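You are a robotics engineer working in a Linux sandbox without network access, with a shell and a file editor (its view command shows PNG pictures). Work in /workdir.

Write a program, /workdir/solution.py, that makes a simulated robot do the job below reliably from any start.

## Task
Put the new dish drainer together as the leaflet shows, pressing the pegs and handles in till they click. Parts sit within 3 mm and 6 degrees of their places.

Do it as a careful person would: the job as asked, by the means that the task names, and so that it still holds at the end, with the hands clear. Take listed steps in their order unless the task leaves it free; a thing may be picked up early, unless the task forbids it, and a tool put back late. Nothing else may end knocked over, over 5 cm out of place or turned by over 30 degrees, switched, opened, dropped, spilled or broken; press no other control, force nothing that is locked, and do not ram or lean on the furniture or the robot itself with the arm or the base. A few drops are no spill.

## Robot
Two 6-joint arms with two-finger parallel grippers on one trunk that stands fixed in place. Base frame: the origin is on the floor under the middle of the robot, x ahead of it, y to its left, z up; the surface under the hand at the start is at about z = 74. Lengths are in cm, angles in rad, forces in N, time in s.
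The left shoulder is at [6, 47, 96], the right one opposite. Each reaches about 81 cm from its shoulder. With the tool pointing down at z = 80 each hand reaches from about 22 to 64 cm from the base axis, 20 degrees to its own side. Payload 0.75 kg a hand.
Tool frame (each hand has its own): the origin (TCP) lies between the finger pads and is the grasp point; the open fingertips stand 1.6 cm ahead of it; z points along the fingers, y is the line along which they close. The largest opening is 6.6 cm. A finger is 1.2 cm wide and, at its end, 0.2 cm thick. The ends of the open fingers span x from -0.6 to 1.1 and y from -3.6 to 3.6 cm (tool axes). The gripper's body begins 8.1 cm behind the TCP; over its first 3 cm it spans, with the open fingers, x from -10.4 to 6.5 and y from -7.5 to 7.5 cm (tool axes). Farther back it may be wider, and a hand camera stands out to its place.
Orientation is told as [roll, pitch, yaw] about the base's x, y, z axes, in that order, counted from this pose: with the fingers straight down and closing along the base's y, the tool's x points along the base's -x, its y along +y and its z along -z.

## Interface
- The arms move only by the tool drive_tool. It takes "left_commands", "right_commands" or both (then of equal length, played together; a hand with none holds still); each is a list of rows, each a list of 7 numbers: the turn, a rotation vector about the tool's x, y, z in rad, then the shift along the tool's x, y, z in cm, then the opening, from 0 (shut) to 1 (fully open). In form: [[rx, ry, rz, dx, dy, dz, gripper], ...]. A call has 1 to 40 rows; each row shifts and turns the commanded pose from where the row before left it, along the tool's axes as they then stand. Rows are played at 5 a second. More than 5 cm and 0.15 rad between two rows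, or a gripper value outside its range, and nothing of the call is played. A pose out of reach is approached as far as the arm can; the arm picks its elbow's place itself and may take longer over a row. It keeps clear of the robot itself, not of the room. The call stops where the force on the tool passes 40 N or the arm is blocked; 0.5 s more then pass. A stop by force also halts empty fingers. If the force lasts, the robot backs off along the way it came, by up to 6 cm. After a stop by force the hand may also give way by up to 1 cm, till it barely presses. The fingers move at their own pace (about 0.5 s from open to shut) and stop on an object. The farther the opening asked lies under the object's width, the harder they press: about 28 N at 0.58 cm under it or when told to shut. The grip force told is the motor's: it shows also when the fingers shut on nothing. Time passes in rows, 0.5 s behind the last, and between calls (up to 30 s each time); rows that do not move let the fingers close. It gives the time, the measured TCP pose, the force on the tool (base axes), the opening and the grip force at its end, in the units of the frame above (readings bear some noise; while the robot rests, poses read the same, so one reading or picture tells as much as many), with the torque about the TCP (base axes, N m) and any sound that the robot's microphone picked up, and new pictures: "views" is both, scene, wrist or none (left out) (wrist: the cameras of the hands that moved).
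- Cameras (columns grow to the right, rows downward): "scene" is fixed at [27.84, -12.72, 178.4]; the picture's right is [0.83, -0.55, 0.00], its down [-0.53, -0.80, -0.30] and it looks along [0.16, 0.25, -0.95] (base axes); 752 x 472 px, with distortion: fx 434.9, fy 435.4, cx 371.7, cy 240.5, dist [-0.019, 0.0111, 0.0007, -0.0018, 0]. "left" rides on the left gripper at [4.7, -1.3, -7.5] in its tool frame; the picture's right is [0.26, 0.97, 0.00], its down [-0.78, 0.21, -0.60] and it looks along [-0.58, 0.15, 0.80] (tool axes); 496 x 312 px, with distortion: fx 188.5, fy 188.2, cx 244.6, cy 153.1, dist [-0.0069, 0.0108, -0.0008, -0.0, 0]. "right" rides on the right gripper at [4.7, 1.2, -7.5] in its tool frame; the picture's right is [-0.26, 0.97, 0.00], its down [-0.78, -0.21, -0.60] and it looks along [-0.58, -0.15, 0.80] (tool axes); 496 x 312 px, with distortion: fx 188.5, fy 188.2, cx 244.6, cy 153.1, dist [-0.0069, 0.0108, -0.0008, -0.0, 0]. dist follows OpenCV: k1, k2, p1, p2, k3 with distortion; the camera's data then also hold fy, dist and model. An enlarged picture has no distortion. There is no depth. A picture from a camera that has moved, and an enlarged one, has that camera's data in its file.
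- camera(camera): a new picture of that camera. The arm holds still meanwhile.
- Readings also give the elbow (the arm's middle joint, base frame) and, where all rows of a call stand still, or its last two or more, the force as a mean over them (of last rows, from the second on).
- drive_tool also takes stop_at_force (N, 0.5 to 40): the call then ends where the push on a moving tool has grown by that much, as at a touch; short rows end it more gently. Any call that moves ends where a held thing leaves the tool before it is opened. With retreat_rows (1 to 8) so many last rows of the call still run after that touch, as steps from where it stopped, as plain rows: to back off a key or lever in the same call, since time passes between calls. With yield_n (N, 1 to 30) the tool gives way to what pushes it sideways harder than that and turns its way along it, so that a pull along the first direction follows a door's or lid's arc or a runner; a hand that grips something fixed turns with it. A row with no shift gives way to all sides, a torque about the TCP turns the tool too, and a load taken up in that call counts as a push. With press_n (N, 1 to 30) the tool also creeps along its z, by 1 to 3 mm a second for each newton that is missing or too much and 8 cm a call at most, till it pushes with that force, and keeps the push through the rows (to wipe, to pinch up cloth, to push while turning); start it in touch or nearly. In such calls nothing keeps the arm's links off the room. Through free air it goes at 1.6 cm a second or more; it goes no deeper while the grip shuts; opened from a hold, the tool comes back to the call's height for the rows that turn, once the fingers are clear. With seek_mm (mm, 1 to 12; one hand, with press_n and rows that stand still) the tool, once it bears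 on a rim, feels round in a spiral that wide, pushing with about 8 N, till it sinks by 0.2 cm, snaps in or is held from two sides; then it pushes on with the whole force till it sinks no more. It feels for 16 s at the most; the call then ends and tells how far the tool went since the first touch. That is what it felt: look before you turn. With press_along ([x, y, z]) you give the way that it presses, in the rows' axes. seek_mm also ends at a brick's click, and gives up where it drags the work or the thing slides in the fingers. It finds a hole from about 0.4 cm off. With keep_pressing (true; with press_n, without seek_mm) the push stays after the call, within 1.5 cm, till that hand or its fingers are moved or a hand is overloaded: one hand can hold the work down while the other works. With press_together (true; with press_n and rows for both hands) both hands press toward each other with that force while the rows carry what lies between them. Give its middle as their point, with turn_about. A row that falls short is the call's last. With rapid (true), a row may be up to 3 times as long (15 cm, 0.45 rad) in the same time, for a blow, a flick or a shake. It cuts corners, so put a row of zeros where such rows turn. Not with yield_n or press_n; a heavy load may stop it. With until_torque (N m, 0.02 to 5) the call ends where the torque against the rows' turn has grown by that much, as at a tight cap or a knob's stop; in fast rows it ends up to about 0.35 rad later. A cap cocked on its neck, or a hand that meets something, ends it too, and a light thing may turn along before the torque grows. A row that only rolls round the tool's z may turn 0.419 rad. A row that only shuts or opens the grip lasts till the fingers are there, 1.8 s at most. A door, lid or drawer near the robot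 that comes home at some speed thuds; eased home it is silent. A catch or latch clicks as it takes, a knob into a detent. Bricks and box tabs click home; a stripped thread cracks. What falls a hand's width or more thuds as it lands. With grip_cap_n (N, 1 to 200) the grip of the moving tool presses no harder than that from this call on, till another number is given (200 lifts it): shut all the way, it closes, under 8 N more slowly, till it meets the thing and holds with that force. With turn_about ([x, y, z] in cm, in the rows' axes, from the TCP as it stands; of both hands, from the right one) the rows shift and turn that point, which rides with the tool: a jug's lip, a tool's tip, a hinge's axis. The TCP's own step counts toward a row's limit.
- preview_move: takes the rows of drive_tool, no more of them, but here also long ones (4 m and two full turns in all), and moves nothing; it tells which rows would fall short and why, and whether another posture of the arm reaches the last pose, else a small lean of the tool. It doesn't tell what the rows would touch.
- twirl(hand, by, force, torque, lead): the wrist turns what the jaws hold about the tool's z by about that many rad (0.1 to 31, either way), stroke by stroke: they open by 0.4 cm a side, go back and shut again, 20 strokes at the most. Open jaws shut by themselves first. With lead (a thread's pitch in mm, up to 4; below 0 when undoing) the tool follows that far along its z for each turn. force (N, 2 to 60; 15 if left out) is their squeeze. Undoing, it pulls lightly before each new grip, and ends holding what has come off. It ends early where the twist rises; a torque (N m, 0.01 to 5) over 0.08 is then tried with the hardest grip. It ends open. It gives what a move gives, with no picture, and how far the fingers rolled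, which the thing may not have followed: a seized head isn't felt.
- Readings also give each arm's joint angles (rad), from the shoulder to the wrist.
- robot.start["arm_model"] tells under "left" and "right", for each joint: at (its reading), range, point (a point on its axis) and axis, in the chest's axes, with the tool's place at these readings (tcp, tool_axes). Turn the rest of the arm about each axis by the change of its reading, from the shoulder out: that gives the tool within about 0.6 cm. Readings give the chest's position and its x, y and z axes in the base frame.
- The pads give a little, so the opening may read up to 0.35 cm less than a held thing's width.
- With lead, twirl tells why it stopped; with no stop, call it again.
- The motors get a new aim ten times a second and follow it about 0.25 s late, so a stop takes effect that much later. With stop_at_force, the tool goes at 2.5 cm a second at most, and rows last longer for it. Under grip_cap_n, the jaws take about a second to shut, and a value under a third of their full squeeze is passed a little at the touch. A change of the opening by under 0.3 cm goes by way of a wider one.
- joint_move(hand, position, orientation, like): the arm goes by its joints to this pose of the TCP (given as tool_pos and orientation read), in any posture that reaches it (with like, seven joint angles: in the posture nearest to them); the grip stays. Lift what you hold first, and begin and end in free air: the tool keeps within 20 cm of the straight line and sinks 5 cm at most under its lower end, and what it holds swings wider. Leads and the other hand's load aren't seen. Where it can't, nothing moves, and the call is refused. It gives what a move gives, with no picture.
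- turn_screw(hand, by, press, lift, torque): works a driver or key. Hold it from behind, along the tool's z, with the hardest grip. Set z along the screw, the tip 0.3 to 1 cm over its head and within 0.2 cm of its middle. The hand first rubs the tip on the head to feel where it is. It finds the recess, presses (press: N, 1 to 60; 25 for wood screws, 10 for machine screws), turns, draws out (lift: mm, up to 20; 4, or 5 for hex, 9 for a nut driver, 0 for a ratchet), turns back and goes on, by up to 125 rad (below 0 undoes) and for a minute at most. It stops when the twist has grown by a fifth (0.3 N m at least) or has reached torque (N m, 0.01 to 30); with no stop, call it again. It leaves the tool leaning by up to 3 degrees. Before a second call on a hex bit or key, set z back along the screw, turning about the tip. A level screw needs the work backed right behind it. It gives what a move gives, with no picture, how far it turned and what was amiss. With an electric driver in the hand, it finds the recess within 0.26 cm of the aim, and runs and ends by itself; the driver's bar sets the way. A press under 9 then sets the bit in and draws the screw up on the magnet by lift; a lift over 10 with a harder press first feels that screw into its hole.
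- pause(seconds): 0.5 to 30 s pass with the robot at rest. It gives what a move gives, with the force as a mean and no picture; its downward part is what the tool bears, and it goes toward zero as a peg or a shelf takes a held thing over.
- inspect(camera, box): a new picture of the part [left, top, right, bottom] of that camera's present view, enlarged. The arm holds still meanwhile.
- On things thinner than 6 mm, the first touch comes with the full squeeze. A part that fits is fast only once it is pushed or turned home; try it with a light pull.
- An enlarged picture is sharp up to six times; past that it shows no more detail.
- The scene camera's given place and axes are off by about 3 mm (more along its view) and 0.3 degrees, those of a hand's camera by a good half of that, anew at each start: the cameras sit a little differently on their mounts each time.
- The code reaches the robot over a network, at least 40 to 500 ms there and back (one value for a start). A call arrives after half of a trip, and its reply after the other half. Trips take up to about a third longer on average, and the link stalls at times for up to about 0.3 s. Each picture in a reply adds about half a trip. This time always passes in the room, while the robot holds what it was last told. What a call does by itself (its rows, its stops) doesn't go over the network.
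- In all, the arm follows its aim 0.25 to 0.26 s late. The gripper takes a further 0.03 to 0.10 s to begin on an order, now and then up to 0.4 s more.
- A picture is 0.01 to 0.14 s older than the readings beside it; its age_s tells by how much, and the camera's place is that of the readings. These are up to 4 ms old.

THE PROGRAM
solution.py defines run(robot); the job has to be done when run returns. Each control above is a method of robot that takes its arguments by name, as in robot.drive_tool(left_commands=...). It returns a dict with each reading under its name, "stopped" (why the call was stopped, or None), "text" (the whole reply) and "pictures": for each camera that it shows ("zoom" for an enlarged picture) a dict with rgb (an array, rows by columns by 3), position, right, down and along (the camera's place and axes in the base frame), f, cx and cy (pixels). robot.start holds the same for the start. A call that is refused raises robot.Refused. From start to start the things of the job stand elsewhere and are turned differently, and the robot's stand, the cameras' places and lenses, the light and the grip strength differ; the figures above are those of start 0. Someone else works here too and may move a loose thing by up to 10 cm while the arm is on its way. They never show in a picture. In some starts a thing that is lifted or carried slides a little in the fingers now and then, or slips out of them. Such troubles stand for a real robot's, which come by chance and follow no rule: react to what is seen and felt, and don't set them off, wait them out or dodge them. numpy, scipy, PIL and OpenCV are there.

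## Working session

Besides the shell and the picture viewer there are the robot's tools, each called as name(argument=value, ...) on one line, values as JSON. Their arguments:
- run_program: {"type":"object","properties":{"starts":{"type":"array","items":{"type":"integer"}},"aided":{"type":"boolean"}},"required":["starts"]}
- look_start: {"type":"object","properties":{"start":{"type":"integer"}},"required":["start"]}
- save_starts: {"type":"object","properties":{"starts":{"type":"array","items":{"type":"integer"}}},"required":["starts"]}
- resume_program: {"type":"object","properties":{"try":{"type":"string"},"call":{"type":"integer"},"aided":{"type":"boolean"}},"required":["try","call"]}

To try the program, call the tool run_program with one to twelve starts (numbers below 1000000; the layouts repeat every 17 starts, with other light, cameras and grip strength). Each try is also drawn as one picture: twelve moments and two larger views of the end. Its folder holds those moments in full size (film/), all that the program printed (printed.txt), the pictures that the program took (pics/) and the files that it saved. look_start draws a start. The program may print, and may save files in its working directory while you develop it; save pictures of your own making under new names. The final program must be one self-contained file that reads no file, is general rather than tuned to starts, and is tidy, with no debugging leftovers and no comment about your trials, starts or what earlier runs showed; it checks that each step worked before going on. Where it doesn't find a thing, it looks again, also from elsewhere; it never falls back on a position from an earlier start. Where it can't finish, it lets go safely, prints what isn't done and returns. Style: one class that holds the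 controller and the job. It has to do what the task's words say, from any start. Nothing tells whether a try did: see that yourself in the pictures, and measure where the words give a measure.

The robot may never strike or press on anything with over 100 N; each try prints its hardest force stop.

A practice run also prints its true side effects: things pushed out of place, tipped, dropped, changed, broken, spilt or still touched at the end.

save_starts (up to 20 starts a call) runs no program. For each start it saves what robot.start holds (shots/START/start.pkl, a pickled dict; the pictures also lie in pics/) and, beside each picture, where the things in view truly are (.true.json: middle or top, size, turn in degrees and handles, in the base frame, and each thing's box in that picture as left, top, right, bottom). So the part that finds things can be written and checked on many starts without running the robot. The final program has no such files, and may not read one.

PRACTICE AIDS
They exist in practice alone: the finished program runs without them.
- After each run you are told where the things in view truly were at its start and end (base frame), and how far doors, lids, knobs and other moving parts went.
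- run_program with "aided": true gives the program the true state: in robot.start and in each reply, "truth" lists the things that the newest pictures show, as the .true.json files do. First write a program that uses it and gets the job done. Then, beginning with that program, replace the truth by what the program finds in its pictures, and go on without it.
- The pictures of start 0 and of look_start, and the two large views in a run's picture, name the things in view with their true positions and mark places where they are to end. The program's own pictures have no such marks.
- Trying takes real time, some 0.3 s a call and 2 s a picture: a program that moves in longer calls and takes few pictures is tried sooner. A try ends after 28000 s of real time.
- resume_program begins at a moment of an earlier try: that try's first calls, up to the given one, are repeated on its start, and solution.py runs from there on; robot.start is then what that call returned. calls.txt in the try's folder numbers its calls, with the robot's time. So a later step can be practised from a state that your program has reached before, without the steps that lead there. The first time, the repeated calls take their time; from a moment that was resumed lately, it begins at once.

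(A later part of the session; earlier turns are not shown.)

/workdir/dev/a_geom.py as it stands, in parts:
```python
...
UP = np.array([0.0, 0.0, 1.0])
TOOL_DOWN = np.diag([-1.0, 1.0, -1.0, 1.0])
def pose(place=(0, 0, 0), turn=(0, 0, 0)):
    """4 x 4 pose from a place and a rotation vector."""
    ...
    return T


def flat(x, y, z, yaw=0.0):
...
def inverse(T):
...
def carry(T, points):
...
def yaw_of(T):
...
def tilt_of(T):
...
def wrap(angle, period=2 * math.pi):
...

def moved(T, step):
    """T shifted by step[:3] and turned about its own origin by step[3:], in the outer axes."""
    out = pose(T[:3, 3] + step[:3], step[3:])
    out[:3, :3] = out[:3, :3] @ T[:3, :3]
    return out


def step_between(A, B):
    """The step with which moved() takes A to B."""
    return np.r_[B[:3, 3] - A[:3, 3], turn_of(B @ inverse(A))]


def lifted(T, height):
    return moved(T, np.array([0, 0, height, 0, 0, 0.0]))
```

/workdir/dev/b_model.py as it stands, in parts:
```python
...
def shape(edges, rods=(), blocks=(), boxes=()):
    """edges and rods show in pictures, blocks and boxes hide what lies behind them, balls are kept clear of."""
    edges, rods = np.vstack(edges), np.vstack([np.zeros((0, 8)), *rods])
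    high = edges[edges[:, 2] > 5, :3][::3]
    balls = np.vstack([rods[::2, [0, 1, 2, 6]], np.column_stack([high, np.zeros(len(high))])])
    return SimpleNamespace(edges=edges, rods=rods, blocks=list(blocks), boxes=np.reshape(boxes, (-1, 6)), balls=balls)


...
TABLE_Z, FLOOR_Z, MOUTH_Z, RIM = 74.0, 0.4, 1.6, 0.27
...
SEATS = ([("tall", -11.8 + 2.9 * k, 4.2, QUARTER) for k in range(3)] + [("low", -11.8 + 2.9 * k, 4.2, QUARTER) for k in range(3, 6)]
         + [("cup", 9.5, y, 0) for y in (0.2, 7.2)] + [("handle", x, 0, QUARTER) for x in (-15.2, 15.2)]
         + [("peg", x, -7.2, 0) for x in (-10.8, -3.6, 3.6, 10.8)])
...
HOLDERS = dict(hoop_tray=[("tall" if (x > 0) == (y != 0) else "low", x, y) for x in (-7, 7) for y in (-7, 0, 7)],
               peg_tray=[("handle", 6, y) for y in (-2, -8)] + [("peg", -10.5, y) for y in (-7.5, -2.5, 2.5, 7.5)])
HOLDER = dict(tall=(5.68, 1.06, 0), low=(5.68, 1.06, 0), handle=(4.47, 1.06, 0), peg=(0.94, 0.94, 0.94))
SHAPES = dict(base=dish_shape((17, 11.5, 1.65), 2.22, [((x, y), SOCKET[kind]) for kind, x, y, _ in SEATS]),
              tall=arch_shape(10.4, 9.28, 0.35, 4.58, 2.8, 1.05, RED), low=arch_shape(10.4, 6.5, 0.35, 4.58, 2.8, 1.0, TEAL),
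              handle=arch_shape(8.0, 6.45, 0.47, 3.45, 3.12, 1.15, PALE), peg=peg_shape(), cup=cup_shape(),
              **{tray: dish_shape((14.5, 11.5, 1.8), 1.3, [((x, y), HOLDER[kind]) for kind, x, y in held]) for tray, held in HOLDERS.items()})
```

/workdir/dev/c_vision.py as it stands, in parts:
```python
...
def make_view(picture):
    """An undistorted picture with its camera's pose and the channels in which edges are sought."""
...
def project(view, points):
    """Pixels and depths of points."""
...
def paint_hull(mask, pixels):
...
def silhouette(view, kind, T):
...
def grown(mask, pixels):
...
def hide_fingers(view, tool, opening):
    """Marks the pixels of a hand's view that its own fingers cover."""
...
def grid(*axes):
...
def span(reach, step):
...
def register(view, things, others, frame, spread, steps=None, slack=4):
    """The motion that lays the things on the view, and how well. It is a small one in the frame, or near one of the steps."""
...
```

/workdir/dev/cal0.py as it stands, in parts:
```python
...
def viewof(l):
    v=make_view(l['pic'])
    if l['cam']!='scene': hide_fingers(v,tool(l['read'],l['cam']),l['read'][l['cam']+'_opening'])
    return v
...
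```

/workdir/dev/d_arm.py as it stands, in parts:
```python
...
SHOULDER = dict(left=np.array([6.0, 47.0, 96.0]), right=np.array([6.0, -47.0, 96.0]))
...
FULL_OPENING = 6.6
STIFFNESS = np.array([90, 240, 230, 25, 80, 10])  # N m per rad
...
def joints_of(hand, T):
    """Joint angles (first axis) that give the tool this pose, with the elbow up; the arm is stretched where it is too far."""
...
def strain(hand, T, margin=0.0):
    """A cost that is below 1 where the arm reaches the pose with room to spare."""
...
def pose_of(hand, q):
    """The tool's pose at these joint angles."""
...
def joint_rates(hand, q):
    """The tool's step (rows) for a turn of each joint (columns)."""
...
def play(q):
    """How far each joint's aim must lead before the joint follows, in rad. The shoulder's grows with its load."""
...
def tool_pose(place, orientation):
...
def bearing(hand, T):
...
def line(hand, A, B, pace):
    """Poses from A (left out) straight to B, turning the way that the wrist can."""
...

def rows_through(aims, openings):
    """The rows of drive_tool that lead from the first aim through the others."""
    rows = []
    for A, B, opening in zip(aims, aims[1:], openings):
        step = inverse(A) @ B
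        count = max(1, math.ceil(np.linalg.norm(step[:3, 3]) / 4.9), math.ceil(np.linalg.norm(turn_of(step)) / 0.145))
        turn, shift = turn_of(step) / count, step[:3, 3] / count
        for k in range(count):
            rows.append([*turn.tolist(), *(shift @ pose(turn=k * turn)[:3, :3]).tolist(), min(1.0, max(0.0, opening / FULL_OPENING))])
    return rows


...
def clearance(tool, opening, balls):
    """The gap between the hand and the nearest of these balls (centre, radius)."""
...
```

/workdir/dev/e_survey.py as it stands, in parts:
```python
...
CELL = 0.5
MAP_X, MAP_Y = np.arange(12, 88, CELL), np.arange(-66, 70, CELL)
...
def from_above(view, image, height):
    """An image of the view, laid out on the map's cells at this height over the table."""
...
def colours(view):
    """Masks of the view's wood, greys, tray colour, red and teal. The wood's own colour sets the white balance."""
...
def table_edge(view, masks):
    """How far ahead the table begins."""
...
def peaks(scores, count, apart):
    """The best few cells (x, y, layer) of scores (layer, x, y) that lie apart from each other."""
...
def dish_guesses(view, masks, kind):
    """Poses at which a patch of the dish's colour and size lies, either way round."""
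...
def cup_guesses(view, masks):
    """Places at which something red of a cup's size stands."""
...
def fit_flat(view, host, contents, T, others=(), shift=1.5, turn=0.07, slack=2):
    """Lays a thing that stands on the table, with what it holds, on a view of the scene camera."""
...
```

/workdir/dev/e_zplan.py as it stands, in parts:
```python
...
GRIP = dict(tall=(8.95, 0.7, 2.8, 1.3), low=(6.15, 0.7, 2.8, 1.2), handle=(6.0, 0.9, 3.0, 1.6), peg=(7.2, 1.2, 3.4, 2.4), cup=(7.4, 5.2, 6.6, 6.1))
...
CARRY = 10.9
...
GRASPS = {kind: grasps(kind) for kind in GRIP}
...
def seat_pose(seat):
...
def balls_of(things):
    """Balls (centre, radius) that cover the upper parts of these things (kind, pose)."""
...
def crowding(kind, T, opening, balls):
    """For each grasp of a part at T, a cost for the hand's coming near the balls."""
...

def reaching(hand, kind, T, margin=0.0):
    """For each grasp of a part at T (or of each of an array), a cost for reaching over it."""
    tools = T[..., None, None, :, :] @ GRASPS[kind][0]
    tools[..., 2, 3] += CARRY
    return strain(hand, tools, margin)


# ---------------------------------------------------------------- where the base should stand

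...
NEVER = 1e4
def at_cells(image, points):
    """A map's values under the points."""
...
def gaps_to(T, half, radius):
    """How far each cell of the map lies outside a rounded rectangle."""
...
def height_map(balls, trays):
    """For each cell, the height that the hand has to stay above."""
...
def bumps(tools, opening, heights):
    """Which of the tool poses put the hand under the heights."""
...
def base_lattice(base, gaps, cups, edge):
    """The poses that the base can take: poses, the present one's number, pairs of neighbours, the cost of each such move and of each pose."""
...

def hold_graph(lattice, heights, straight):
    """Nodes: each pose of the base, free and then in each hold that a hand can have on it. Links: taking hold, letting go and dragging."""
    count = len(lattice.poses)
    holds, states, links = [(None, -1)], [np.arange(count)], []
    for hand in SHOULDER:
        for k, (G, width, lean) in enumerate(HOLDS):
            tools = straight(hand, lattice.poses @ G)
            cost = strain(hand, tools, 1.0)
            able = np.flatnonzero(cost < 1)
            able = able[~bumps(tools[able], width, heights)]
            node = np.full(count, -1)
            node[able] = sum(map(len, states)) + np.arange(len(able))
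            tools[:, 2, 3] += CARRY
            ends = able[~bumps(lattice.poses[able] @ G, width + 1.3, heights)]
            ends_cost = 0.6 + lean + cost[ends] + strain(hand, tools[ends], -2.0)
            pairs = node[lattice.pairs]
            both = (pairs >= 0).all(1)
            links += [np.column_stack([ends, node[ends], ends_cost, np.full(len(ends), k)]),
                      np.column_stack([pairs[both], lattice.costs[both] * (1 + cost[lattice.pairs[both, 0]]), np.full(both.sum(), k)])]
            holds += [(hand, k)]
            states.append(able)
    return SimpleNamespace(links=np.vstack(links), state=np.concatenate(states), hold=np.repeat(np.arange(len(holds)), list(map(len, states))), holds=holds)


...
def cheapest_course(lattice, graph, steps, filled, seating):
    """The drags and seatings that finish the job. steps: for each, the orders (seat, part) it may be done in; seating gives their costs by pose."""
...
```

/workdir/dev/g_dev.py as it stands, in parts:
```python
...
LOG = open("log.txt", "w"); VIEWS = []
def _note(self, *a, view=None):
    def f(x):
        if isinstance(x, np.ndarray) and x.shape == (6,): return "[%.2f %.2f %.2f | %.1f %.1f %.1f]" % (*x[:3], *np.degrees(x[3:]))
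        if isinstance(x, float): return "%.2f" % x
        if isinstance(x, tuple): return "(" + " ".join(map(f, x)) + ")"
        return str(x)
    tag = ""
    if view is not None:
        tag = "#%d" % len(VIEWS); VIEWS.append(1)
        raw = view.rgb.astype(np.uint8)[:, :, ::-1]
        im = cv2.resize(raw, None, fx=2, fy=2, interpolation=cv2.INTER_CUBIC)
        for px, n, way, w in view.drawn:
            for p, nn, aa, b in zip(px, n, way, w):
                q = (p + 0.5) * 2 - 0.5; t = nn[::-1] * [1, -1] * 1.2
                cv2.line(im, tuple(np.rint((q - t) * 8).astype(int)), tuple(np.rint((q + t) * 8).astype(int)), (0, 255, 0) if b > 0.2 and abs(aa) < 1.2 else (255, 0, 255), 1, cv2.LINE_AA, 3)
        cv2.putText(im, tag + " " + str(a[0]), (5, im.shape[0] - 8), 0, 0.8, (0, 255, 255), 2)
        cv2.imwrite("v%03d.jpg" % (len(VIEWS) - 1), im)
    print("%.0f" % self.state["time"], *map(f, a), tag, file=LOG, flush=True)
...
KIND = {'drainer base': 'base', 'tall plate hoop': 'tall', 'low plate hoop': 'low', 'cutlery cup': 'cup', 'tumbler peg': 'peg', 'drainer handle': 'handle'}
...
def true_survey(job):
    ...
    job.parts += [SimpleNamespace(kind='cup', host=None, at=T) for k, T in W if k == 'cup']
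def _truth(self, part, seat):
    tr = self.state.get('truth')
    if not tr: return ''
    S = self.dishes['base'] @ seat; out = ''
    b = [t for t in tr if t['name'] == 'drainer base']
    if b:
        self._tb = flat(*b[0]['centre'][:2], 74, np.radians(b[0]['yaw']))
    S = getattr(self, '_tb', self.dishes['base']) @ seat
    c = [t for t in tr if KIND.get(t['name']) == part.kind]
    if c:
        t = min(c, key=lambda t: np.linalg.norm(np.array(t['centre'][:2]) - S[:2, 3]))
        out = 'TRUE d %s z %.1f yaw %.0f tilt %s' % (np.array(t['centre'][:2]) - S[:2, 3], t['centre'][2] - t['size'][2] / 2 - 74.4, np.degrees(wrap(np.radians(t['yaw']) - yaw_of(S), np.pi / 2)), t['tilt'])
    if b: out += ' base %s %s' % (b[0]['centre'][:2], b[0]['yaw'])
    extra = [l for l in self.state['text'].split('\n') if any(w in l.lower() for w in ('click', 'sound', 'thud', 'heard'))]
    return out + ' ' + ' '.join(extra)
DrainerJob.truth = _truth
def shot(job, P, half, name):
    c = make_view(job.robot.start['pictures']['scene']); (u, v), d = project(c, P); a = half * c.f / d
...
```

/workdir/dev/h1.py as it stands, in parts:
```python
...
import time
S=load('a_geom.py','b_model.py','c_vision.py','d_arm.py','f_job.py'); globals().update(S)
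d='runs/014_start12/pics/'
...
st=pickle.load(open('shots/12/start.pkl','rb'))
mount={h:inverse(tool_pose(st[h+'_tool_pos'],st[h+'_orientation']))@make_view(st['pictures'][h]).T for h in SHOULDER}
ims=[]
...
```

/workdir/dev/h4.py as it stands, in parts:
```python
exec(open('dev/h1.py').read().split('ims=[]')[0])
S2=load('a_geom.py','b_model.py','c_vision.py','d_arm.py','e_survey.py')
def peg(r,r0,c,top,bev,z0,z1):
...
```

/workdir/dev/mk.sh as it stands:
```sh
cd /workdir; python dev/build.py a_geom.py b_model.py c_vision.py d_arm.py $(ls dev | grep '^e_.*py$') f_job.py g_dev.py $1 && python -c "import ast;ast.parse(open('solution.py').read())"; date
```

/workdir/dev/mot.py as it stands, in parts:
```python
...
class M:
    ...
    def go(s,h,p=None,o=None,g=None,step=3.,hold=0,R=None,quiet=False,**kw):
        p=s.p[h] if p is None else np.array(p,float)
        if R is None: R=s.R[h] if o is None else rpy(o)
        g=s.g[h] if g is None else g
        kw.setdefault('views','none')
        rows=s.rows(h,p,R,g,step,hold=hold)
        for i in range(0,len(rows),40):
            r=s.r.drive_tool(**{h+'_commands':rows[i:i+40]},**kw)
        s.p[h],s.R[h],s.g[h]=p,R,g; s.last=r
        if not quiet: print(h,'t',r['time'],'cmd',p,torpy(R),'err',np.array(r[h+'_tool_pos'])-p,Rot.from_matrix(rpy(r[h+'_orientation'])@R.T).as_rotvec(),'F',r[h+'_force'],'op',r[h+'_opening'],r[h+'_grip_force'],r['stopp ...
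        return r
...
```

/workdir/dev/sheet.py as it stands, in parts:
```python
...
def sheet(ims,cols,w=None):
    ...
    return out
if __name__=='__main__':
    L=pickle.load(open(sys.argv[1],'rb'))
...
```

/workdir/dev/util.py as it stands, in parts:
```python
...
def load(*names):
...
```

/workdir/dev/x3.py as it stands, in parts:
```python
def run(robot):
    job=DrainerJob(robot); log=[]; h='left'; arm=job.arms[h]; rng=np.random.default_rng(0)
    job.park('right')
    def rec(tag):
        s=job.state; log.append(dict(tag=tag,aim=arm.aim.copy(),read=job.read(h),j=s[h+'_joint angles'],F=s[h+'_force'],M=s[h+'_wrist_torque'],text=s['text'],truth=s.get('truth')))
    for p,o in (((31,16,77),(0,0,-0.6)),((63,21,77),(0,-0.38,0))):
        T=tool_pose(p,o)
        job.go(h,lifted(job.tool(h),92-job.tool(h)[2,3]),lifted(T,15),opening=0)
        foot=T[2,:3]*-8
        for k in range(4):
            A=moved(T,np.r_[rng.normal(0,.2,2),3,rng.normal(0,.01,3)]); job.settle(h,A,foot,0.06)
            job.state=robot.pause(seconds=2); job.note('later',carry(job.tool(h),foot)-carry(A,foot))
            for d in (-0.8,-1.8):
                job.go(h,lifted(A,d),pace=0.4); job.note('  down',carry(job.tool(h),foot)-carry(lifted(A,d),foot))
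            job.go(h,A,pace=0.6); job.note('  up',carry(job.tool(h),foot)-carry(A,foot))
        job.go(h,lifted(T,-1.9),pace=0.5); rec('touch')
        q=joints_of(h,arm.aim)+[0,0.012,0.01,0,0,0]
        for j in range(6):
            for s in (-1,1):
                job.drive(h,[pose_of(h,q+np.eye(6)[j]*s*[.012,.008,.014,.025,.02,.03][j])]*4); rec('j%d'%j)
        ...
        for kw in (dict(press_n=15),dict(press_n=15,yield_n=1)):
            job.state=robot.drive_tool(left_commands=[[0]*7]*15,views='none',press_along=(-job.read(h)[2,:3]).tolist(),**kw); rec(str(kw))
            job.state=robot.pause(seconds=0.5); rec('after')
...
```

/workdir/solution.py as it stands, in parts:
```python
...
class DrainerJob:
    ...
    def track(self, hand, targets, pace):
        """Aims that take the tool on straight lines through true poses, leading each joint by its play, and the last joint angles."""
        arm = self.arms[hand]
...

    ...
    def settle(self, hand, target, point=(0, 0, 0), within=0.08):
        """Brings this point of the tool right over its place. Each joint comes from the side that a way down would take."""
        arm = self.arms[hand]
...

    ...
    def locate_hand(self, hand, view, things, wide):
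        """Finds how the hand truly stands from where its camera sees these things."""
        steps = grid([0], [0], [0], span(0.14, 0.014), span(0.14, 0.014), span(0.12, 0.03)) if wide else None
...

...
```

```bash
cd /workdir; python - <<'E'
p='dev/a_geom.py'; s=open(p).read()
a=s.index('def moved'); b=s.index('def step_between')
s=s[:a]+'''def moved(T, step):
    """T, or each of an array of poses, shifted by step[:3] and turned about its own origin by step[3:], in the outer axes."""
    out = T.copy()
    out[..., :3, :3] = pose(turn=step[3:])[:3, :3] @ T[..., :3, :3]
    out[..., :3, 3] += step[:3]
    return out


'''+s[b:]
s=s.replace('''def lifted(T, height):
    return moved(T, np.array([0, 0, height, 0, 0, 0.0]))
''','''def lifted(T, height, aside=(0, 0)):
    out = T.copy()
    out[..., :3, 3] += [*aside, height]
    return out
''')
open(p,'w').write(s)
p='dev/e_zplan.py'; s=open(p).read()
a=s.index('def reaching'); b=s.index('# ---------------------------------------------------------------- where the base')
s=s[:a]+s[b:]
s=s.replace('def hold_graph(lattice, heights, straight):','def hold_graph(lattice, heights, effort):')
s=s.replace('''            tools = straight(hand, lattice.poses @ G)
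            cost = strain(hand, tools, 1.0)''','''            tools = lattice.poses @ G
            cost = effort(hand, tools, 1.0)''')
s=s.replace('''            tools[:, 2, 3] += CARRY
            ends = able[~bumps(lattice.poses[able] @ G, width + 1.3, heights)]
            ends_cost = 0.6 + lean + cost[ends] + strain(hand, tools[ends], -2.0)
''','''            ends = able[~bumps(tools[able], width + 1.3, heights)]
            ends_cost = 0.6 + lean + cost[ends]
''')
open(p,'w').write(s)
p='dev/e_survey.py'; s=open(p).read()
s+='''

def find_dish(view, masks, name, contents, last):
    """The pose of the base or of a tray, sought first where it last stood, and how well it fits."""
    fits = [fit_flat(view, name, contents, T) for T in last]
    if not fits or fits[0][1] < 0.5:
        for T in dish_guesses(view, masks, name):
            fits.append(fit_flat(view, name, contents, T))
            if fits[-1][1] > 0.5:
                break
    return max(fits, key=lambda fit: fit[1])


def clutter(view, masks, things):
    """The cells of the map that something other than these things (kind, pose) and the robot covers."""
    known = np.zeros_like(view.hidden)
    for kind, T in things:
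        paint_hull(known, project(view, carry(T, np.vstack([SHAPES[kind].edges[:, :3], SHAPES[kind].rods[:, :3]])))[0])
    strange = ~masks.wood & (grown(known, 4) == 0) & ~(masks.grey & (masks.light < 0.9)) & (masks.light > 0.3)
    cells = (from_above(view, strange, 0) > 0.5).astype(np.uint8)
    return cv2.morphologyEx(cells, cv2.MORPH_OPEN, np.ones((4, 4), np.uint8))
'''
open(p,'w').write(s)
E
cat > dev/f_job.py <<'E'


# ---------------------------------------------------------------- the job

WRIST_BOX = [90, 0, 406, 199]
# The empty hand travels with its TCP at this height.
TRAVEL_Z = TABLE_Z + 13.2
# Where a part's foot is tried over its socket, one place after the other.
TRIES = [(0, 0), (0, 0)] + [(r * math.cos(a), r * math.sin(a)) for r, first in ((0.17, 0), (0.3, 0.6)) for a in first + 2.513 * np.arange(5)]


class DrainerJob:
    """Puts the drainer together. A step that does not work out raises RuntimeError."""

    def __init__(self, robot):
        self.robot, self.state, self.snapped = robot, robot.start, False
        self.arms = {}
        for hand in SHOULDER:
            read = self.read(hand)
            self.arms[hand] = SimpleNamespace(aim=read, opening=FULL_OPENING, sag=np.zeros(6), skew=np.zeros(6), parked=False,
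                                              mount=inverse(read) @ make_view(robot.start["pictures"][hand]).T)
        self.dishes, self.edge, self.open_ground = {}, None, None
        # A part's host is a dish, a hand or None for the table; "at" is its pose there.
        self.parts = [SimpleNamespace(kind=kind, host=tray, at=flat(x, y, FLOOR_Z)) for tray in HOLDERS for kind, x, y in HOLDERS[tray]]
        self.parts += [SimpleNamespace(kind="cup", host=None, at=None) for seat in SEATS if seat[0] == "cup"]
        self.filled = []

    # ------------------------------------------------------------ moving

    def read(self, hand):
        return tool_pose(self.state[hand + "_tool_pos"], self.state[hand + "_orientation"])

    def skewed(self, hand, T, sign=1):
        """From poses as the motors read them to the true ones, or back."""
        turn = flat(0, 0, 0, bearing(hand, T.reshape(-1, 4, 4).mean(0)))[:3, :3]
        return moved(T, sign * (self.arms[hand].skew.reshape(2, 3) @ turn.T).ravel())

    def tool(self, hand):
        return self.skewed(hand, self.read(hand))

    def effort(self, hand, tools, margin=0.0):
        return strain(hand, self.skewed(hand, tools, -1), margin)

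    def drive(self, hand, aims, **options):
        """Plays the aims with the hand's present opening."""
        arm = self.arms[hand]
        aims = [pose_of(hand, joints_of(hand, T)) for T in aims]
        rows = rows_through([arm.aim, *aims], arm.opening)
        for first in range(0, len(rows), 40):
            self.state = self.robot.drive_tool(**{hand + "_commands": rows[first:first + 40]}, views="none", **options)
            self.snapped |= any(word in self.state["text"] for word in ("snap", "click"))
            self.note("", text=True)
            if self.state["stopped"]:
                arm.aim = self.read(hand)
                raise RuntimeError(f"the {hand} arm was stopped: {self.state['stopped']}")
        arm.aim = aims[-1]

    def track(self, hand, targets, pace):
        """Aims that take the tool on straight lines through true poses, leading each joint by its play, and the last joint angles."""
        arm = self.arms[hand]
        corners = [self.read(hand)] + [self.skewed(hand, T, -1) for T in targets]
        q, side, aims = joints_of(hand, corners[0]), np.zeros(6), []
        for A, B in zip(corners, corners[1:]):
            for T in line(hand, A, B, pace):
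                goal = joints_of(hand, T)
                turning = np.abs(goal - q) > 0.0008
                side, q = np.where(turning, np.sign(goal - q), side), np.where(turning, goal, q)
                aims.append(pose_of(hand, goal - arm.sag + play(goal) * side))
        return aims, goal

    def go(self, hand, *targets, pace=3.5):
        aims, goal = self.track(hand, targets, pace)
        self.drive(hand, aims + aims[-1:] * 2 + [pose_of(hand, goal - self.arms[hand].sag)])

    def settle(self, hand, target, point=(0, 0, 0), within=0.2):
        """Brings this point of the tool right over its place. Each joint comes from the side that a way down would take."""
        arm = self.arms[hand]
        for gain in (0.8, 0.5, 0.4, 0.3):
            aims, goal = self.track(hand, [target], 1.5)
            lead = play(goal) * np.where(joints_of(hand, lifted(pose_of(hand, goal), -1)) - goal > -0.0008, 1, -1)
            back, forth, middle = (pose_of(hand, goal - arm.sag + share * lead) for share in (-1.1, 1, 0))
            self.drive(hand, aims[:-1] + [back] * 3 + [forth] * 3 + [middle])
            arm.sag += gain * np.clip(joints_of(hand, self.read(hand)) - goal, -0.02, 0.02)
            miss = carry(self.tool(hand), point) - carry(target, point)
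            self.note("settle", miss)
            if math.hypot(*miss[:2]) < within and abs(miss[2]) < 0.3:
                break

    def push(self, hand, force, rows=4):
        """Builds up this downward force where the tool stands; tells how far the tool sank."""
        before = self.read(hand)
        q = joints_of(hand, before)
        torque = joint_rates(hand, q)[2] * -force / 100
        lead = play(q) * np.clip(torque / 0.3, -1, 1) - self.arms[hand].sag
        self.drive(hand, [pose_of(hand, q + lead + min(1, k / rows) * torque / STIFFNESS) for k in range(1, rows + 3)])
        return before[2, 3] - self.read(hand)[2, 3]

    def set_opening(self, hand, opening):
        self.arms[hand].opening = opening
        self.drive(hand, [self.arms[hand].aim] * 3)
        return self.state[hand + "_opening"]

    def rise(self, hand, height):
        """Straight up to this height, gently at first."""
        T = self.tool(hand)
        way = height - T[2, 3]
        if way > 0.5:
            first, _ = self.track(hand, [lifted(T, min(way, 2.0))], 0.7)
            rest, goal = self.track(hand, [lifted(T, way)], 2.0)
            self.drive(hand, first + rest[1:] + [pose_of(hand, goal - self.arms[hand].sag)] * 2)

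    def gate(self, hand, x, y, z):
        """A pose on the way to the hand's parking place, with the wrist unturned."""
        place = x, math.copysign(y, SHOULDER[hand][1]), z
        return tool_pose(place, (0, 0, bearing(hand, pose(place))))

    def park(self, hand):
        """Takes the hand out of the scene camera's view and the other hand's way."""
        if not self.arms[hand].parked:
            self.rise(hand, TRAVEL_Z + (7 if self.held(hand) else 0))
            self.go(hand, self.gate(hand, 27, 26, 103), self.gate(hand, 12, 19, 102), self.gate(hand, -2, 21, 100))
            self.arms[hand].parked = True

    def travel(self, hand, T):
        """Over everything to a pose that is itself high enough."""
        arm = self.arms[hand]
        for other in SHOULDER.keys() - {hand}:
            self.park(other)
        gates = [self.gate(hand, 12, 19, 102), self.gate(hand, 27, 26, 103)] if arm.parked else []
        arm.parked = False
        self.go(hand, *gates, lifted(T, 0.5), T)

    # ------------------------------------------------------------ seeing

    def held(self, hand):
        return next((part for part in self.parts if part.host == hand), None)

    def place_of(self, part):
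        if part.host in SHOULDER:
            return self.tool(part.host) @ part.at
        return self.dishes[part.host] @ part.at if part.host else part.at

    def standing(self, *but):
        """The parts (kind, pose) that stand on the table or in a dish."""
        return [(p.kind, self.place_of(p)) for p in self.parts if p.host not in SHOULDER and p.at is not None and not any(p is q for q in but)]

    def group(self, host):
        return [(host, self.dishes[host], -1)] + [(p.kind, self.place_of(p), 1.15) for p in self.parts if p.host == host]

    def scene_view(self, box=None):
        rows, columns, _ = self.robot.start["pictures"]["scene"]["rgb"].shape
        box = np.clip(box or [0, 0, columns, rows], 0, [columns, rows] * 2).astype(int).tolist()
        return make_view(self.robot.inspect(camera="scene", box=box)["pictures"]["zoom"])

    def scene_zoom(self, point, half):
        middle, depth = project(make_view(self.robot.start["pictures"]["scene"]), point)
        half = half * self.robot.start["pictures"]["scene"]["f"] / depth
        return self.scene_view([*(middle - half), *(middle + half)])

    def survey(self):
        """Finds the base, the trays, the loose cups and the free ground with the scene camera."""
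        for hand in SHOULDER:
            self.park(hand)
        view = self.scene_view()
        masks = colours(view)
        self.edge = self.edge or table_edge(view, masks)
        for name in ("base", *HOLDERS):
            contents = [(p.kind, p.at) for p in self.parts if p.host == name]
            T, score = find_dish(view, masks, name, contents, [self.dishes[name]] if name in self.dishes else [])
            self.note("survey", name, score, T[:2, 3], math.degrees(yaw_of(T)))
            if score < 0.3 and (contents or name == "base"):
                raise RuntimeError(f"the {name} is not in sight")
            self.dishes[name] = T
        self.find_cups(view, masks)
        cells = clutter(view, masks, self.standing() + list(self.dishes.items()))
        cells[MAP_X < self.edge + 2] = 0
        self.open_ground = CELL * (cv2.distanceTransform(1 - cells, cv2.DIST_L2, 5) - cv2.distanceTransform(cells, cv2.DIST_L2, 5))
        self.note("surveyed", view=view)

    def find_cups(self, view, masks):
        cups, found = [part for part in self.parts if part.kind == "cup" and not part.host], []
        others = [(kind, T, -1) for kind, T in self.standing(*cups)]
        for x, y in cup_guesses(view, masks) if cups else []:
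            inside = [name for name, T in self.dishes.items() if (np.abs(carry(inverse(T), (x, y, 0))[:2]) < SHAPES[name].edges[:, :2].max(0) - 1.5).all()]
            if "base" not in inside and x > self.edge:
                fits = [fit_flat(view, "cup", [], flat(x, y, TABLE_Z + FLOOR_Z * bool(inside), yaw), others, 1.5, 0.2) for yaw in (0, 0.52, 1.05)]
                found.append(max(fits, key=lambda fit: fit[1]))
        found.sort(key=lambda fit: -fit[1])
        for cup in cups:
            if not found or found[0][1] < 0.35:
                raise RuntimeError("a cup is not in sight")
            cup.at, score = fit_flat(self.scene_zoom(found[0][0][:3, 3] + 5 * UP, 10), "cup", [], found[0][0], others, 0.6, 0.2, 4)
            self.note("survey cup", found[0][1], score, cup.at[:3, 3], math.degrees(yaw_of(cup.at)))
            found = [fit for fit in found if math.dist(fit[0][:2, 3], cup.at[:2, 3]) > 4]

    def wrist_view(self, hand):
        """A view of the hand's camera, in which a held part has been located."""
        arm, part, opening = self.arms[hand], self.held(hand), self.state[hand + "_opening"]
        view = make_view(self.robot.inspect(camera=hand, box=WRIST_BOX)["pictures"]["zoom"])
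        view.read = view.T @ inverse(arm.mount)
        view.tool = self.skewed(hand, view.read)
        view.T = view.tool @ arm.mount
        if part:
            self.check_grip(hand)
            view.fingers = arm.mount, opening
            self.locate_held(view, part)
            view.fingers = None
            view.hidden |= grown(silhouette(view, part.kind, view.tool @ part.at), 2)
        hide_fingers(view, view.tool, opening)
        return view

    def locate_held(self, view, part):
        """Finds how the part lies in the fingers: about as before, unless the view plainly shows that it has slid."""
        things, frame = [(part.kind, view.tool @ part.at, -1)], view.tool @ pose((0.25, 0, 0.7))
        slides = grid(span(0.6, 0.15), [0], span(1.05, 0.15), [0], span(0.15, 0.03), [0])
        slides = (slides.reshape(-1, 3) @ frame[:3, :3].T).reshape(-1, 6)
        slid = register(view, things, (), frame, [0.5, 0.15, 0.6, 0.05, 0.08, 0.02], slides, 3)
        kept = register(view, things, (), frame, [0.12, 0.12, 0.15, 0.03, 0.02, 0.02])
        E, score = slid if slid[1] > kept[1] + 0.06 else kept
        self.note("held", kept[1], slid[1], step_between(part.at, inverse(view.tool) @ E @ view.tool @ part.at))
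        if score > 0.3:
            part.at = inverse(view.tool) @ E @ view.tool @ part.at

    def sight(self, hand, things, wide=False):
        """Finds how the hand truly stands from where its camera sees these things."""
        view = self.wrist_view(hand)
        steps = grid([0], [0], [0], span(0.14, 0.014), span(0.14, 0.014), span(0.12, 0.03)) if wide else None
        E, score = register(view, things, (), pose(view.T[:3, 3]), [1.5, 1.5, 1.0, 0.06, 0.06, 0.06], steps)
        view.tool, view.T = inverse(E) @ view.tool, inverse(E) @ view.T
        skew = step_between(view.read, view.tool).reshape(2, 3) @ flat(0, 0, 0, bearing(hand, view.read))[:3, :3]
        self.note("hand", things[0][0], score, skew.ravel(), view=view)
        if score < 0.35 or np.linalg.norm(skew[0]) > 3.5 or np.linalg.norm(skew[1]) > 0.17:
            raise RuntimeError(f"the {things[0][0]} is not where it was")
        self.arms[hand].skew = skew.ravel()
        return view

    # ------------------------------------------------------------ handling

    def check_grip(self, hand):
        part = self.held(hand)
        if abs(self.state[hand + "_opening"] - GRIP[part.kind][1]) > 0.4:
            raise RuntimeError(f"the {part.kind} is not in the fingers")

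    def come_over(self, hand, T, things, opening):
        """Brings the open hand to just over T by the sight of these things; gives the last view."""
        self.rise(hand, TRAVEL_Z)
        self.arms[hand].opening = opening
        self.travel(hand, lifted(T, TRAVEL_Z - T[2, 3]))
        self.sight(hand, things, wide=True)
        self.go(hand, lifted(T, TRAVEL_Z - T[2, 3]), lifted(T, 3.2), pace=2.0)
        return self.sight(hand, things)

    def pick(self, hand, part, G):
        kind, P = part.kind, self.place_of(part)
        view = self.come_over(hand, P @ G, self.group(part.host) if part.host else [(kind, P, 0.8)], GRIP[kind][2])
        if part.host:
            E, score = register(view, [(kind, P, 1.15)], (), P, [0.1, 0.1, 0.02, 0.02, 0.02, 0.02])
            self.note("part", score, step_between(P, E @ P))
            if score < 0.3:
                raise RuntimeError(f"the {kind} is not in its holder")
            P = E @ P
        self.settle(hand, lifted(P @ G, 3.0), within=0.35)
        self.settle(hand, P @ G)
        at = inverse(self.tool(hand)) @ P
        width = self.set_opening(hand, 0)
        self.note("grip", width, self.state[hand + "_grip_force"])
        if abs(width - GRIP[kind][1]) > 0.4:
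            self.set_opening(hand, GRIP[kind][2])
            raise RuntimeError(f"the fingers missed the {kind}")
        at[1, 3] -= carry(at, GRIP[kind][0] * UP)[1]
        part.host, part.at = hand, at
        self.rise(hand, self.tool(hand)[2, 3] + CARRY)
        self.note("lifted", self.state[hand + "_opening"], view=self.wrist_view(hand))

    def insert(self, hand, part, host, at):
        """Sets the held part into its socket, and presses it home there."""
        def target(height, aside=(0, 0)):
            return lifted(self.dishes[host] @ at, height, aside) @ inverse(part.at)

        def offset():
            return step_between(self.dishes[host] @ at, self.place_of(part))

        self.travel(hand, target(CARRY))
        self.sight(hand, self.group(host), wide=True)
        self.go(hand, target(CARRY), target(2.6), pace=1.5)
        for attempt, aside in enumerate(TRIES):
            self.sight(hand, self.group(host))
            self.settle(hand, target(1.7, aside), part.at[:3, 3], 0.12)
            self.note("over", attempt, offset(), self.truth(part, at))
            self.snapped = False
            self.go(hand, target(0.8, aside), pace=0.3)
            self.note("down", offset(), self.truth(part, at))
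            for _ in range(3):
                sunk = self.push(hand, 3.5)
                self.note("touch", offset(), self.truth(part, at))
                if sunk < 0.12:
                    break
            if offset()[2] < 0.85 and self.press_home(hand, part, offset, at):
                self.note("RESULT", part.kind, attempt)
                return
            self.push(hand, 0, 1)
            self.go(hand, lifted(self.tool(hand), 2.2 - offset()[2]), pace=0.6)
        raise RuntimeError(f"the {part.kind} does not go in")

    def press_home(self, hand, part, offset, at):
        clicks = part.kind in ("handle", "peg")
        for force in (7, 10, 13, 16, 19) if clicks else (6, 9):
            if self.snapped or (not clicks and offset()[2] < 0.2):
                break
            self.push(hand, force)
            self.note("push", force, offset(), self.truth(part, at))
        self.push(hand, 0, 1)
        if clicks:
            return self.snapped
        self.sight(hand, self.group("base"))
        self.note("seated", offset())
        return offset()[2] < 0.55

    def let_go(self, hand, part, host, at):
        self.set_opening(hand, GRIP[part.kind][3])
        part.host, part.at = host, at
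        self.rise(hand, TRAVEL_Z)

    def choose(self, hand, part, places, anywhere=True):
        """The cheapest way to take the part to one of these places: its cost, the grasp, and the part's pose there."""
        kind, balls = part.kind, balls_of(self.standing(part))
        poses, styles = GRASPS[kind]

        def costs(T, opening):
            return self.effort(hand, lifted(T @ poses, CARRY)) + crowding(kind, T, opening, balls)

        picks = costs(self.place_of(part), GRIP[kind][2])
        puts = np.array([costs(T, GRIP[kind][3]) for T in places])
        totals = puts + (styles + picks.min(1))[:, None]
        k, style, turn = np.unravel_index(np.argmin(totals), totals.shape)
        G = poses[style, np.argmin(picks[style])]
        return totals[k, style, turn], G, places[k] @ poses[style, turn] @ inverse(G)

    def fit(self, seat, part):
        """Takes a part to its seat."""
        place = self.dishes["base"] @ seat_pose(seat)
        parts = [part] if part else [p for p in self.parts if p.kind == seat[0] and p.host != "base"]
        (cost, G, place), hand, part = min([(self.choose(hand, p, [place]), hand, p) for hand in SHOULDER for p in parts], key=lambda option: option[0][0])
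        self.note("FIT", seat, hand, cost, tilt_of(G @ TOOL_DOWN))
        if cost > 12:
            raise RuntimeError(f"the {part.kind} cannot be taken to its seat")
        at = inverse(self.dishes["base"]) @ place
        self.pick(hand, part, G)
        self.insert(hand, part, "base", at)
        things = self.group("base")
        self.let_go(hand, part, "base", at)
        self.filled.append(seat)
        view = self.sight(hand, things)
        P = self.place_of(part)
        E, score = register(view, [(part.kind, P, 1.15)], (), P, [0.2, 0.2, 0.6, 0.05, 0.05, 0.03])
        self.note("CHECK", part.kind, score, step_between(P, E @ P), self.truth(part, at), view=view)

    def set_aside(self, cup, course):
        """Stands a cup on free ground, out of the way of the drags to come."""
        drags = [move for move in course if move.path]
        room = np.minimum(self.open_ground - 1.5, MAP_X[:, None] - self.edge)
        for T in [self.dishes[tray] for tray in HOLDERS]:
            room = np.minimum(room, gaps_to(T, (14.5, 11.5), 1.8))
        for T in [self.dishes["base"]] + [T for move in drags for T in move.path]:
            room = np.minimum(room, gaps_to(T, (17, 11.5), 1.65) - 1.5)
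        cells = grid(MAP_X, MAP_Y)
        for point in [(T @ move.hold[0])[:2, 3] for move in drags for T in move.path]:
            room = np.minimum(room, np.linalg.norm(cells - point, axis=1).reshape(room.shape) - 9)
        for _, T in self.standing(cup):
            room = np.minimum(room, np.linalg.norm(cells - T[:2, 3], axis=1).reshape(room.shape) - 5)
        options = []
        for hand in SHOULDER:
            far = np.linalg.norm(cells - SHOULDER[hand][:2], axis=1).reshape(room.shape)
            worth = np.minimum(room, 6.5) - 0.02 * np.abs(far - 38) - 9 * ((far > 55) | (far < 26) | (MAP_Y > 54))
            x, y, _ = peaks(worth[None], 1, 0)[0]
            cost, G, place = self.choose(hand, cup, [flat(x, y, TABLE_Z, yaw_of(self.dishes["peg_tray"]))])
            options.append((cost + 3 * max(0, 4.5 - worth.max()) ** 2, hand, G, place))
        cost, hand, G, place = min(options, key=lambda option: option[0])
        self.note("ASIDE", hand, cost, cup.at[:2, 3], place[:2, 3])
        if cost > 12:
            raise RuntimeError("there is no room to set a cup aside")
        self.pick(hand, cup, G)
        self.travel(hand, lifted(place, CARRY + FLOOR_Z) @ inverse(cup.at))
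        self.wrist_view(hand)
        self.go(hand, lifted(place, 1.0) @ inverse(cup.at), pace=1.5)
        for _ in range(6):
            if self.push(hand, 3.5) < 0.1:
                break
        self.push(hand, 0, 1)
        self.note("stood", step_between(place, self.place_of(cup)))
        T = self.place_of(cup)
        self.let_go(hand, cup, None, flat(*T[:2, 3], TABLE_Z, yaw_of(T)))

    def drag(self, hand, hold, path):
        """Slides the base along the path."""
        G, width, _ = hold
        arm = self.arms[hand]
        self.come_over(hand, self.dishes["base"] @ G, self.group("base"), width + 1.35)
        self.settle(hand, lifted(self.dishes["base"] @ G, 2.2), within=0.25)
        self.settle(hand, self.dishes["base"] @ G)
        found = self.set_opening(hand, 0)
        self.note("hold", found, width, self.state[hand + "_grip_force"])
        if abs(found - width) < 0.45:
            tools = [lifted(T @ G, 0.1) for T in path[1:]]
            self.go(hand, *tools, pace=0.9)
            for _ in range(3):
                miss = step_between(self.tool(hand), tools[-1]) * [1, 1, 0, 0, 0, 1]
                self.note("dragged", miss, self.state[hand + "_opening"], self.truth(None, None))
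                if math.hypot(*miss[:2]) + 15 * abs(miss[5]) < 0.6:
                    break
                self.drive(hand, [moved(arm.aim, miss * k / 3) for k in (1, 2, 3, 3, 3)])
            self.push(hand, 0, 1)
            T = self.tool(hand) @ inverse(G)
            self.dishes["base"] = flat(*T[:2, 3], TABLE_Z, yaw_of(T))
        self.set_opening(hand, width + 1.0)
        self.rise(hand, TRAVEL_Z)
        if abs(found - width) >= 0.45:
            raise RuntimeError("the fingers missed the base")

    # ------------------------------------------------------------ planning

    def plan(self):
        """The drags of the base and the seatings that finish the job, in the leaflet's order."""
        loose, trays = [p for p in self.parts if p.host != "base"], [self.dishes[tray] for tray in HOLDERS]
        cups = [p for p in loose if p.kind == "cup"]
        gaps = np.min([self.open_ground] + [gaps_to(T, (14.5, 11.5), 1.8) for T in trays], axis=0)
        near_cups = np.min([np.full(gaps.shape, 99.0)] + [gaps_to(cup.at, (2.6, 2.6), 0.6) for cup in cups], axis=0)
        lattice = base_lattice(self.dishes["base"], gaps, near_cups, self.edge)
        heights = height_map(balls_of([(p.kind, self.place_of(p)) for p in loose if p.host]), trays)
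        margins, reaches = np.where(np.arange(len(lattice.poses)) == lattice.here, 0, 0.7), {}

        def reach(hand, seat):
            if (hand, seat) not in reaches:
                places = lattice.poses @ seat_pose(seat)
                near = (np.linalg.norm(places[:, :2, 3] - SHOULDER[hand][:2], axis=1) < 73) & (places[:, 0, 3] > self.edge + 0.5)
                tools = places[near, None, None] @ GRASPS[seat[0]][0]
                costs = self.effort(hand, lifted(tools, CARRY), margins[near, None, None])
                able = costs < 6
                costs[able] += 3 * bumps(tools[able], GRIP[seat[0]][3], heights)
                reaches[hand, seat] = near, costs
            return reaches[hand, seat]

        def seating(seat, part, done):
            kind, costs = seat[0], np.full(len(lattice.poses), NEVER)
            poses, styles = GRASPS[kind]
            crowd = crowding(kind, seat_pose(seat), GRIP[kind][3], balls_of([(other[0], seat_pose(other)) for other in done]))
            sources = np.array([self.place_of(p) for p in ([part] if part else loose) if p.kind == kind])
            for hand in SHOULDER:
                picks = styles + self.effort(hand, lifted(sources[:, None, None] @ poses, CARRY)).min(2).mean(0)
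                if picks.min() < 8:
                    near, puts = reach(hand, seat)
                    costs[near] = np.minimum(costs[near], (puts + crowd + picks[:, None]).min((1, 2)))
            return np.where(costs < 10, costs, NEVER) + 0.1 * np.maximum(0.8 - lattice.gap, 0)

        steps = []
        for kind in dict.fromkeys(seat[0] for seat in SEATS if seat not in self.filled):
            seats = [seat for seat in SEATS if seat[0] == kind and seat not in self.filled]
            parts = [cups, cups[::-1]] if kind == "cup" else [[None] * len(seats)]
            steps.append([list(zip(order, those)) for order in (seats, seats[::-1]) for those in parts])
        course, total = cheapest_course(lattice, hold_graph(lattice, heights, self.effort), steps, self.filled, seating)
        self.note("PLAN", total, len(lattice.poses), *[(m.hand, m.hold[0][:2, 3], m.hold[2], m.path[-1][:2, 3], math.degrees(yaw_of(m.path[-1]))) if m.path else m.seat[0] + str(SEATS.index(m.seat)) for m in course])
        if not course:
            raise RuntimeError("no place for the base brings its seats within reach")
        return course

    def in_the_way(self, cup, move):
        balls = balls_of([(cup.kind, cup.at)])
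        return any(at_cells(gaps_to(T, (17, 11.5), 1.65), cup.at[:2, 3]) < 4.6 or clearance(T @ move.hold[0], FULL_OPENING, balls) < 1.2 for T in move.path)

    def follow(self, course):
        """Does the course up to and with its first drag."""
        for k, move in enumerate(course):
            if not move.path:
                self.fit(move.seat, move.part)
                continue
            for cup in [p for p in self.parts if not p.host]:
                if self.in_the_way(cup, move):
                    self.set_aside(cup, course[k:])
            self.drag(move.hand, move.hold, move.path)
            return

    def run(self):
        troubles = 0
        while len(self.filled) < len(SEATS) and troubles < 3:
            try:
                self.survey()
                self.follow(self.plan())
            except (RuntimeError, self.robot.Refused) as trouble:
                print(trouble)
                self.note("TROUBLE", str(trouble))
                troubles += 1
                if any(self.held(hand) for hand in SHOULDER):
                    break
        for hand in SHOULDER:
            self.park(hand)


def run(robot):
    DrainerJob(robot).run()
E
python - <<'E'
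p='/workdir/dev/d_arm.py'; s=open(p).read()
s=s.replace('def rows_through(aims, openings):','def rows_through(aims, opening):').replace('for A, B, opening in zip(aims, aims[1:], openings):','for A, B in zip(aims, aims[1:]):')
open(p,'w').write(s)
p='/workdir/dev/g_dev.py'; s=open(p).read()
s=s.replace('def _note(self, *a, view=None):\n','''def _note(self, *a, view=None, text=False):
    if text:
        odd = [l for l in self.state['text'].split('\\n') if not l.startswith(('time', 'left_', 'right_', 'chest')) and l.strip()]
        if odd: print('   TEXT', ' / '.join(odd)[:300], file=LOG, flush=True)
        return
''')
s=s[:s.index('def _truth')]+'''def _truth(self, part, seat):
    tr = self.state.get('truth')
    if not tr: return ''
    out = ''
    b = [t for t in tr if t['name'] == 'drainer base']
    if b:
        self._tb = flat(*b[0]['centre'][:2], 74, np.radians(b[0]['yaw']))
    if part is not None:
        S = getattr(self, '_tb', self.dishes['base']) @ seat
        c = [t for t in tr if KIND.get(t['name']) == part.kind]
        if c:
            t = min(c, key=lambda t: np.linalg.norm(np.array(t['centre'][:2]) - S[:2, 3]))
            out = 'TRUE d %s z %.1f yaw %.0f tilt %s' % (np.array(t['centre'][:2]) - S[:2, 3], t['centre'][2] - t['size'][2] / 2 - 74.4, np.degrees(wrap(np.radians(t['yaw']) - yaw_of(S), np.pi / 2)), t['tilt'])
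    if b: out += ' base %s %s' % (b[0]['centre'][:2], b[0]['yaw'])
    return out
DrainerJob.truth = _truth
'''
s=s.replace('''        im = cv2.resize(raw, None, fx=2, fy=2, interpolation=cv2.INTER_CUBIC)''','''        im = cv2.resize(raw, None, fx=2, fy=2, interpolation=cv2.INTER_LINEAR)''')
open(p,'w').write(s)
E
cat > dev/p1.py <<'E'
from util import *
from sheet import sheet
import time
os.chdir('/workdir'); os.makedirs('/tmp/p',exist_ok=True); os.chdir('/tmp/p')
S=load('a_geom.py','b_model.py','c_vision.py','d_arm.py','e_survey.py','e_zplan.py','f_job.py','g_dev.py'); globals().update(S); S['LOG']=sys.stdout
os.chdir('/workdir')
EDGE={12:23,13:23,14:28,15:23,16:23}
def mkjob(L):
    st=pickle.load(open(f'shots/{L}/start.pkl','rb'))
    R=SimpleNamespace(start=st); job=DrainerJob(R)
    if L<12:
        D=pickle.load(open(f'runs/015_start{L+17}/survey.pkl','rb')); job.dishes=dict(D['dishes'])
        for p,T in zip(job.parts[-2:],D['cups']): p.at=T
        v=make_view(D['full']); m=colours(v); job.edge=table_edge(v,m)
        cells=clutter(v,m,job.standing()+list(job.dishes.items())); cells[MAP_X<job.edge+2]=0
    else:
        R.camera=lambda camera:{'truth':json.load(open(f'shots/{L}/pics/000_scene.true.json'))}
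        true_survey(job); job.edge=EDGE[L]; cells=np.zeros((len(MAP_X),len(MAP_Y)),np.uint8); cells[MAP_X>job.edge+42]=1
    job.open_ground=CELL*(cv2.distanceTransform(1-cells,cv2.DIST_L2,5)-cv2.distanceTransform(cells,cv2.DIST_L2,5))
    return job
def pic(job,course):
    k=3; im=cv2.resize(np.where(job.open_ground<0,90,230).astype(np.uint8)[::-1,::-1],None,fx=1.5,fy=1.5,interpolation=0); im=cv2.cvtColor(im,cv2.COLOR_GRAY2BGR)
    def P(p): return np.rint(np.stack([(MAP_Y[-1]-p[...,1])*k,(MAP_X[-1]-p[...,0])*k],-1)).astype(np.int32)
    def box(T,h,c): cv2.polylines(im,[P(carry(T,[(h[0],h[1],0),(-h[0],h[1],0),(-h[0],-h[1],0),(h[0],-h[1],0)]))],True,c,1,cv2.LINE_AA)
    cv2.polylines(im,[P(np.array([[job.edge,-66],[job.edge,70]]))],False,(0,0,0))
    for t in HOLDERS: box(job.dishes[t],(14.5,11.5),(0,150,200))
    for p in job.parts:
        if p.kind=='cup': box(p.at,(2.6,2.6),(0,0,255))
    cols=[(0,0,0),(255,0,0),(0,160,0),(200,0,200),(0,200,200),(0,0,200)]
    def base(T,c): box(T,(17,11.5),c); box(T@flat(9.5,3.7,0),(3,6.5),c)
    base(job.dishes['base'],cols[0]); n=0
    for m in course:
        if m.path:
            n+=1; base(m.path[-1],cols[n%6]); cv2.polylines(im,[P(np.array([(T@m.hold[0])[:3,3] for T in m.path]))],False,cols[n%6],2)
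    return im
if __name__=='__main__':
    ims=[]
    for L in [int(a) for a in sys.argv[1:]] or range(17):
        job=mkjob(L); t0=time.time(); print('L',L,'edge',job.edge,end=' ')
        try: course=job.plan()
        except RuntimeError as e: print(e); course=[]
        print('   %.1fs'%(time.time()-t0)); im=pic(job,course); cv2.putText(im,str(L),(5,20),0,0.7,(0,0,255),2); ims.append(im)
    cv2.imwrite('a.png',sheet(ims,4))
E
ls shots shots/12/pics; python dev/p1.py 0 1 12
```

```text
shots:
0
1
10
11
12
13
14
15
16
2
3
4
5
6
7
8
9

shots/12/pics:
000_left.json
000_left.png
000_left.true.json
000_right.json
000_right.png
000_right.true.json
000_scene.json
000_scene.png
000_scene.true.json
L 0 edge 28.25 0 PLAN inf 4360 
no place for the base brings its seats within reach
   17.6s
L 1 edge 32.75 0 PLAN 12.75 3548 (left [ 3.35 -8.88] 0 [41.85  1.05] -114.50) tall2 tall1 tall0 low5 low4 low3 cup6 cup7 handle9 (left [-10.55  -8.88] 0 [46.85 -0.2 ] -32.00) handle8 peg10 peg11 peg12 peg13 
   7.7sTraceback (most recent call last):
  File "/workdir/dev/p1.py", line 39, in <module>
    job=mkjob(L); t0=time.time(); print('L',L,'edge',job.edge,end=' ')
  File "/workdir/dev/p1.py", line 18, in mkjob
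    true_survey(job); job.edge=EDGE[L]; cells=np.zeros((len(MAP_X),len(MAP_Y)),np.uint8); cells[MAP_X>job.edge+42]=1
    ~~~~~~~~~~~^^^^^
  File "/workdir/dev/g_dev.py", line 40, in true_survey
    W = true_things(job.robot.camera(camera='scene')['truth'])
  File "/workdir/dev/g_dev.py", line 38, in true_things
    return [(KIND[t['name']], flat(*t['centre'][:2], t['foot_top_z'][0], np.radians(t['yaw'] + (90 if KIND[t['name']] in ('tall', 'low', 'handle') else 0)))) for t in truth if t['name'] in KIND]
                                                                                                                                                                                ~^^^^^^^^
TypeError: string indices must be integers, not 'str'
```

```bash
cd /workdir; python - <<'E'
import json
for L in (12,13,14,15,16):
    d=json.load(open(f'shots/{L}/pics/000_scene.true.json')); print(d.keys() if isinstance(d,dict) else len(d))
    k=[k for k in d if isinstance(d[k],list)][0]
    print([(t['name'][:9],t['centre'][:2],t['yaw']) for t in d[k] if any(w in t['name'] for w in ('tray','base','cup'))],len(d[k]))
E
```

```text
dict_keys(['time_s', 'things'])
[('drainer b', [44.5, 1.2], 1.0), ('cutlery c', [43.9, -21.4], 42.0), ('cutlery c', [33.0, -44.8], 95.0), ('hoop pack', [46.3, 35.1], -93.0)] 16
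dict_keys(['time_s', 'things'])
[('drainer b', [42.1, -4.7], -94.0), ('cutlery c', [55.6, -33.5], 102.0), ('cutlery c', [43.4, -38.2], -112.0), ('hoop pack', [47.2, 26.2], -91.0)] 16
dict_keys(['time_s', 'things'])
[('drainer b', [47.7, 7.7], -173.0), ('cutlery c', [50.4, -25.6], 10.0), ('cutlery c', [42.3, -10.6], -14.0), ('peg packi', [50.5, -28.6], -88.0)] 16
dict_keys(['time_s', 'things'])
[('drainer b', [50.8, 0.3], -84.0), ('cutlery c', [42.3, -29.2], -99.0), ('cutlery c', [32.2, -47.4], -147.0), ('peg packi', [45.5, -31.5], -90.0)] 16
dict_keys(['time_s', 'things'])
[('drainer b', [49.1, 11.0], -87.0), ('cutlery c', [55.0, -15.0], -90.0), ('cutlery c', [34.4, -39.3], 34.0)] 16
```

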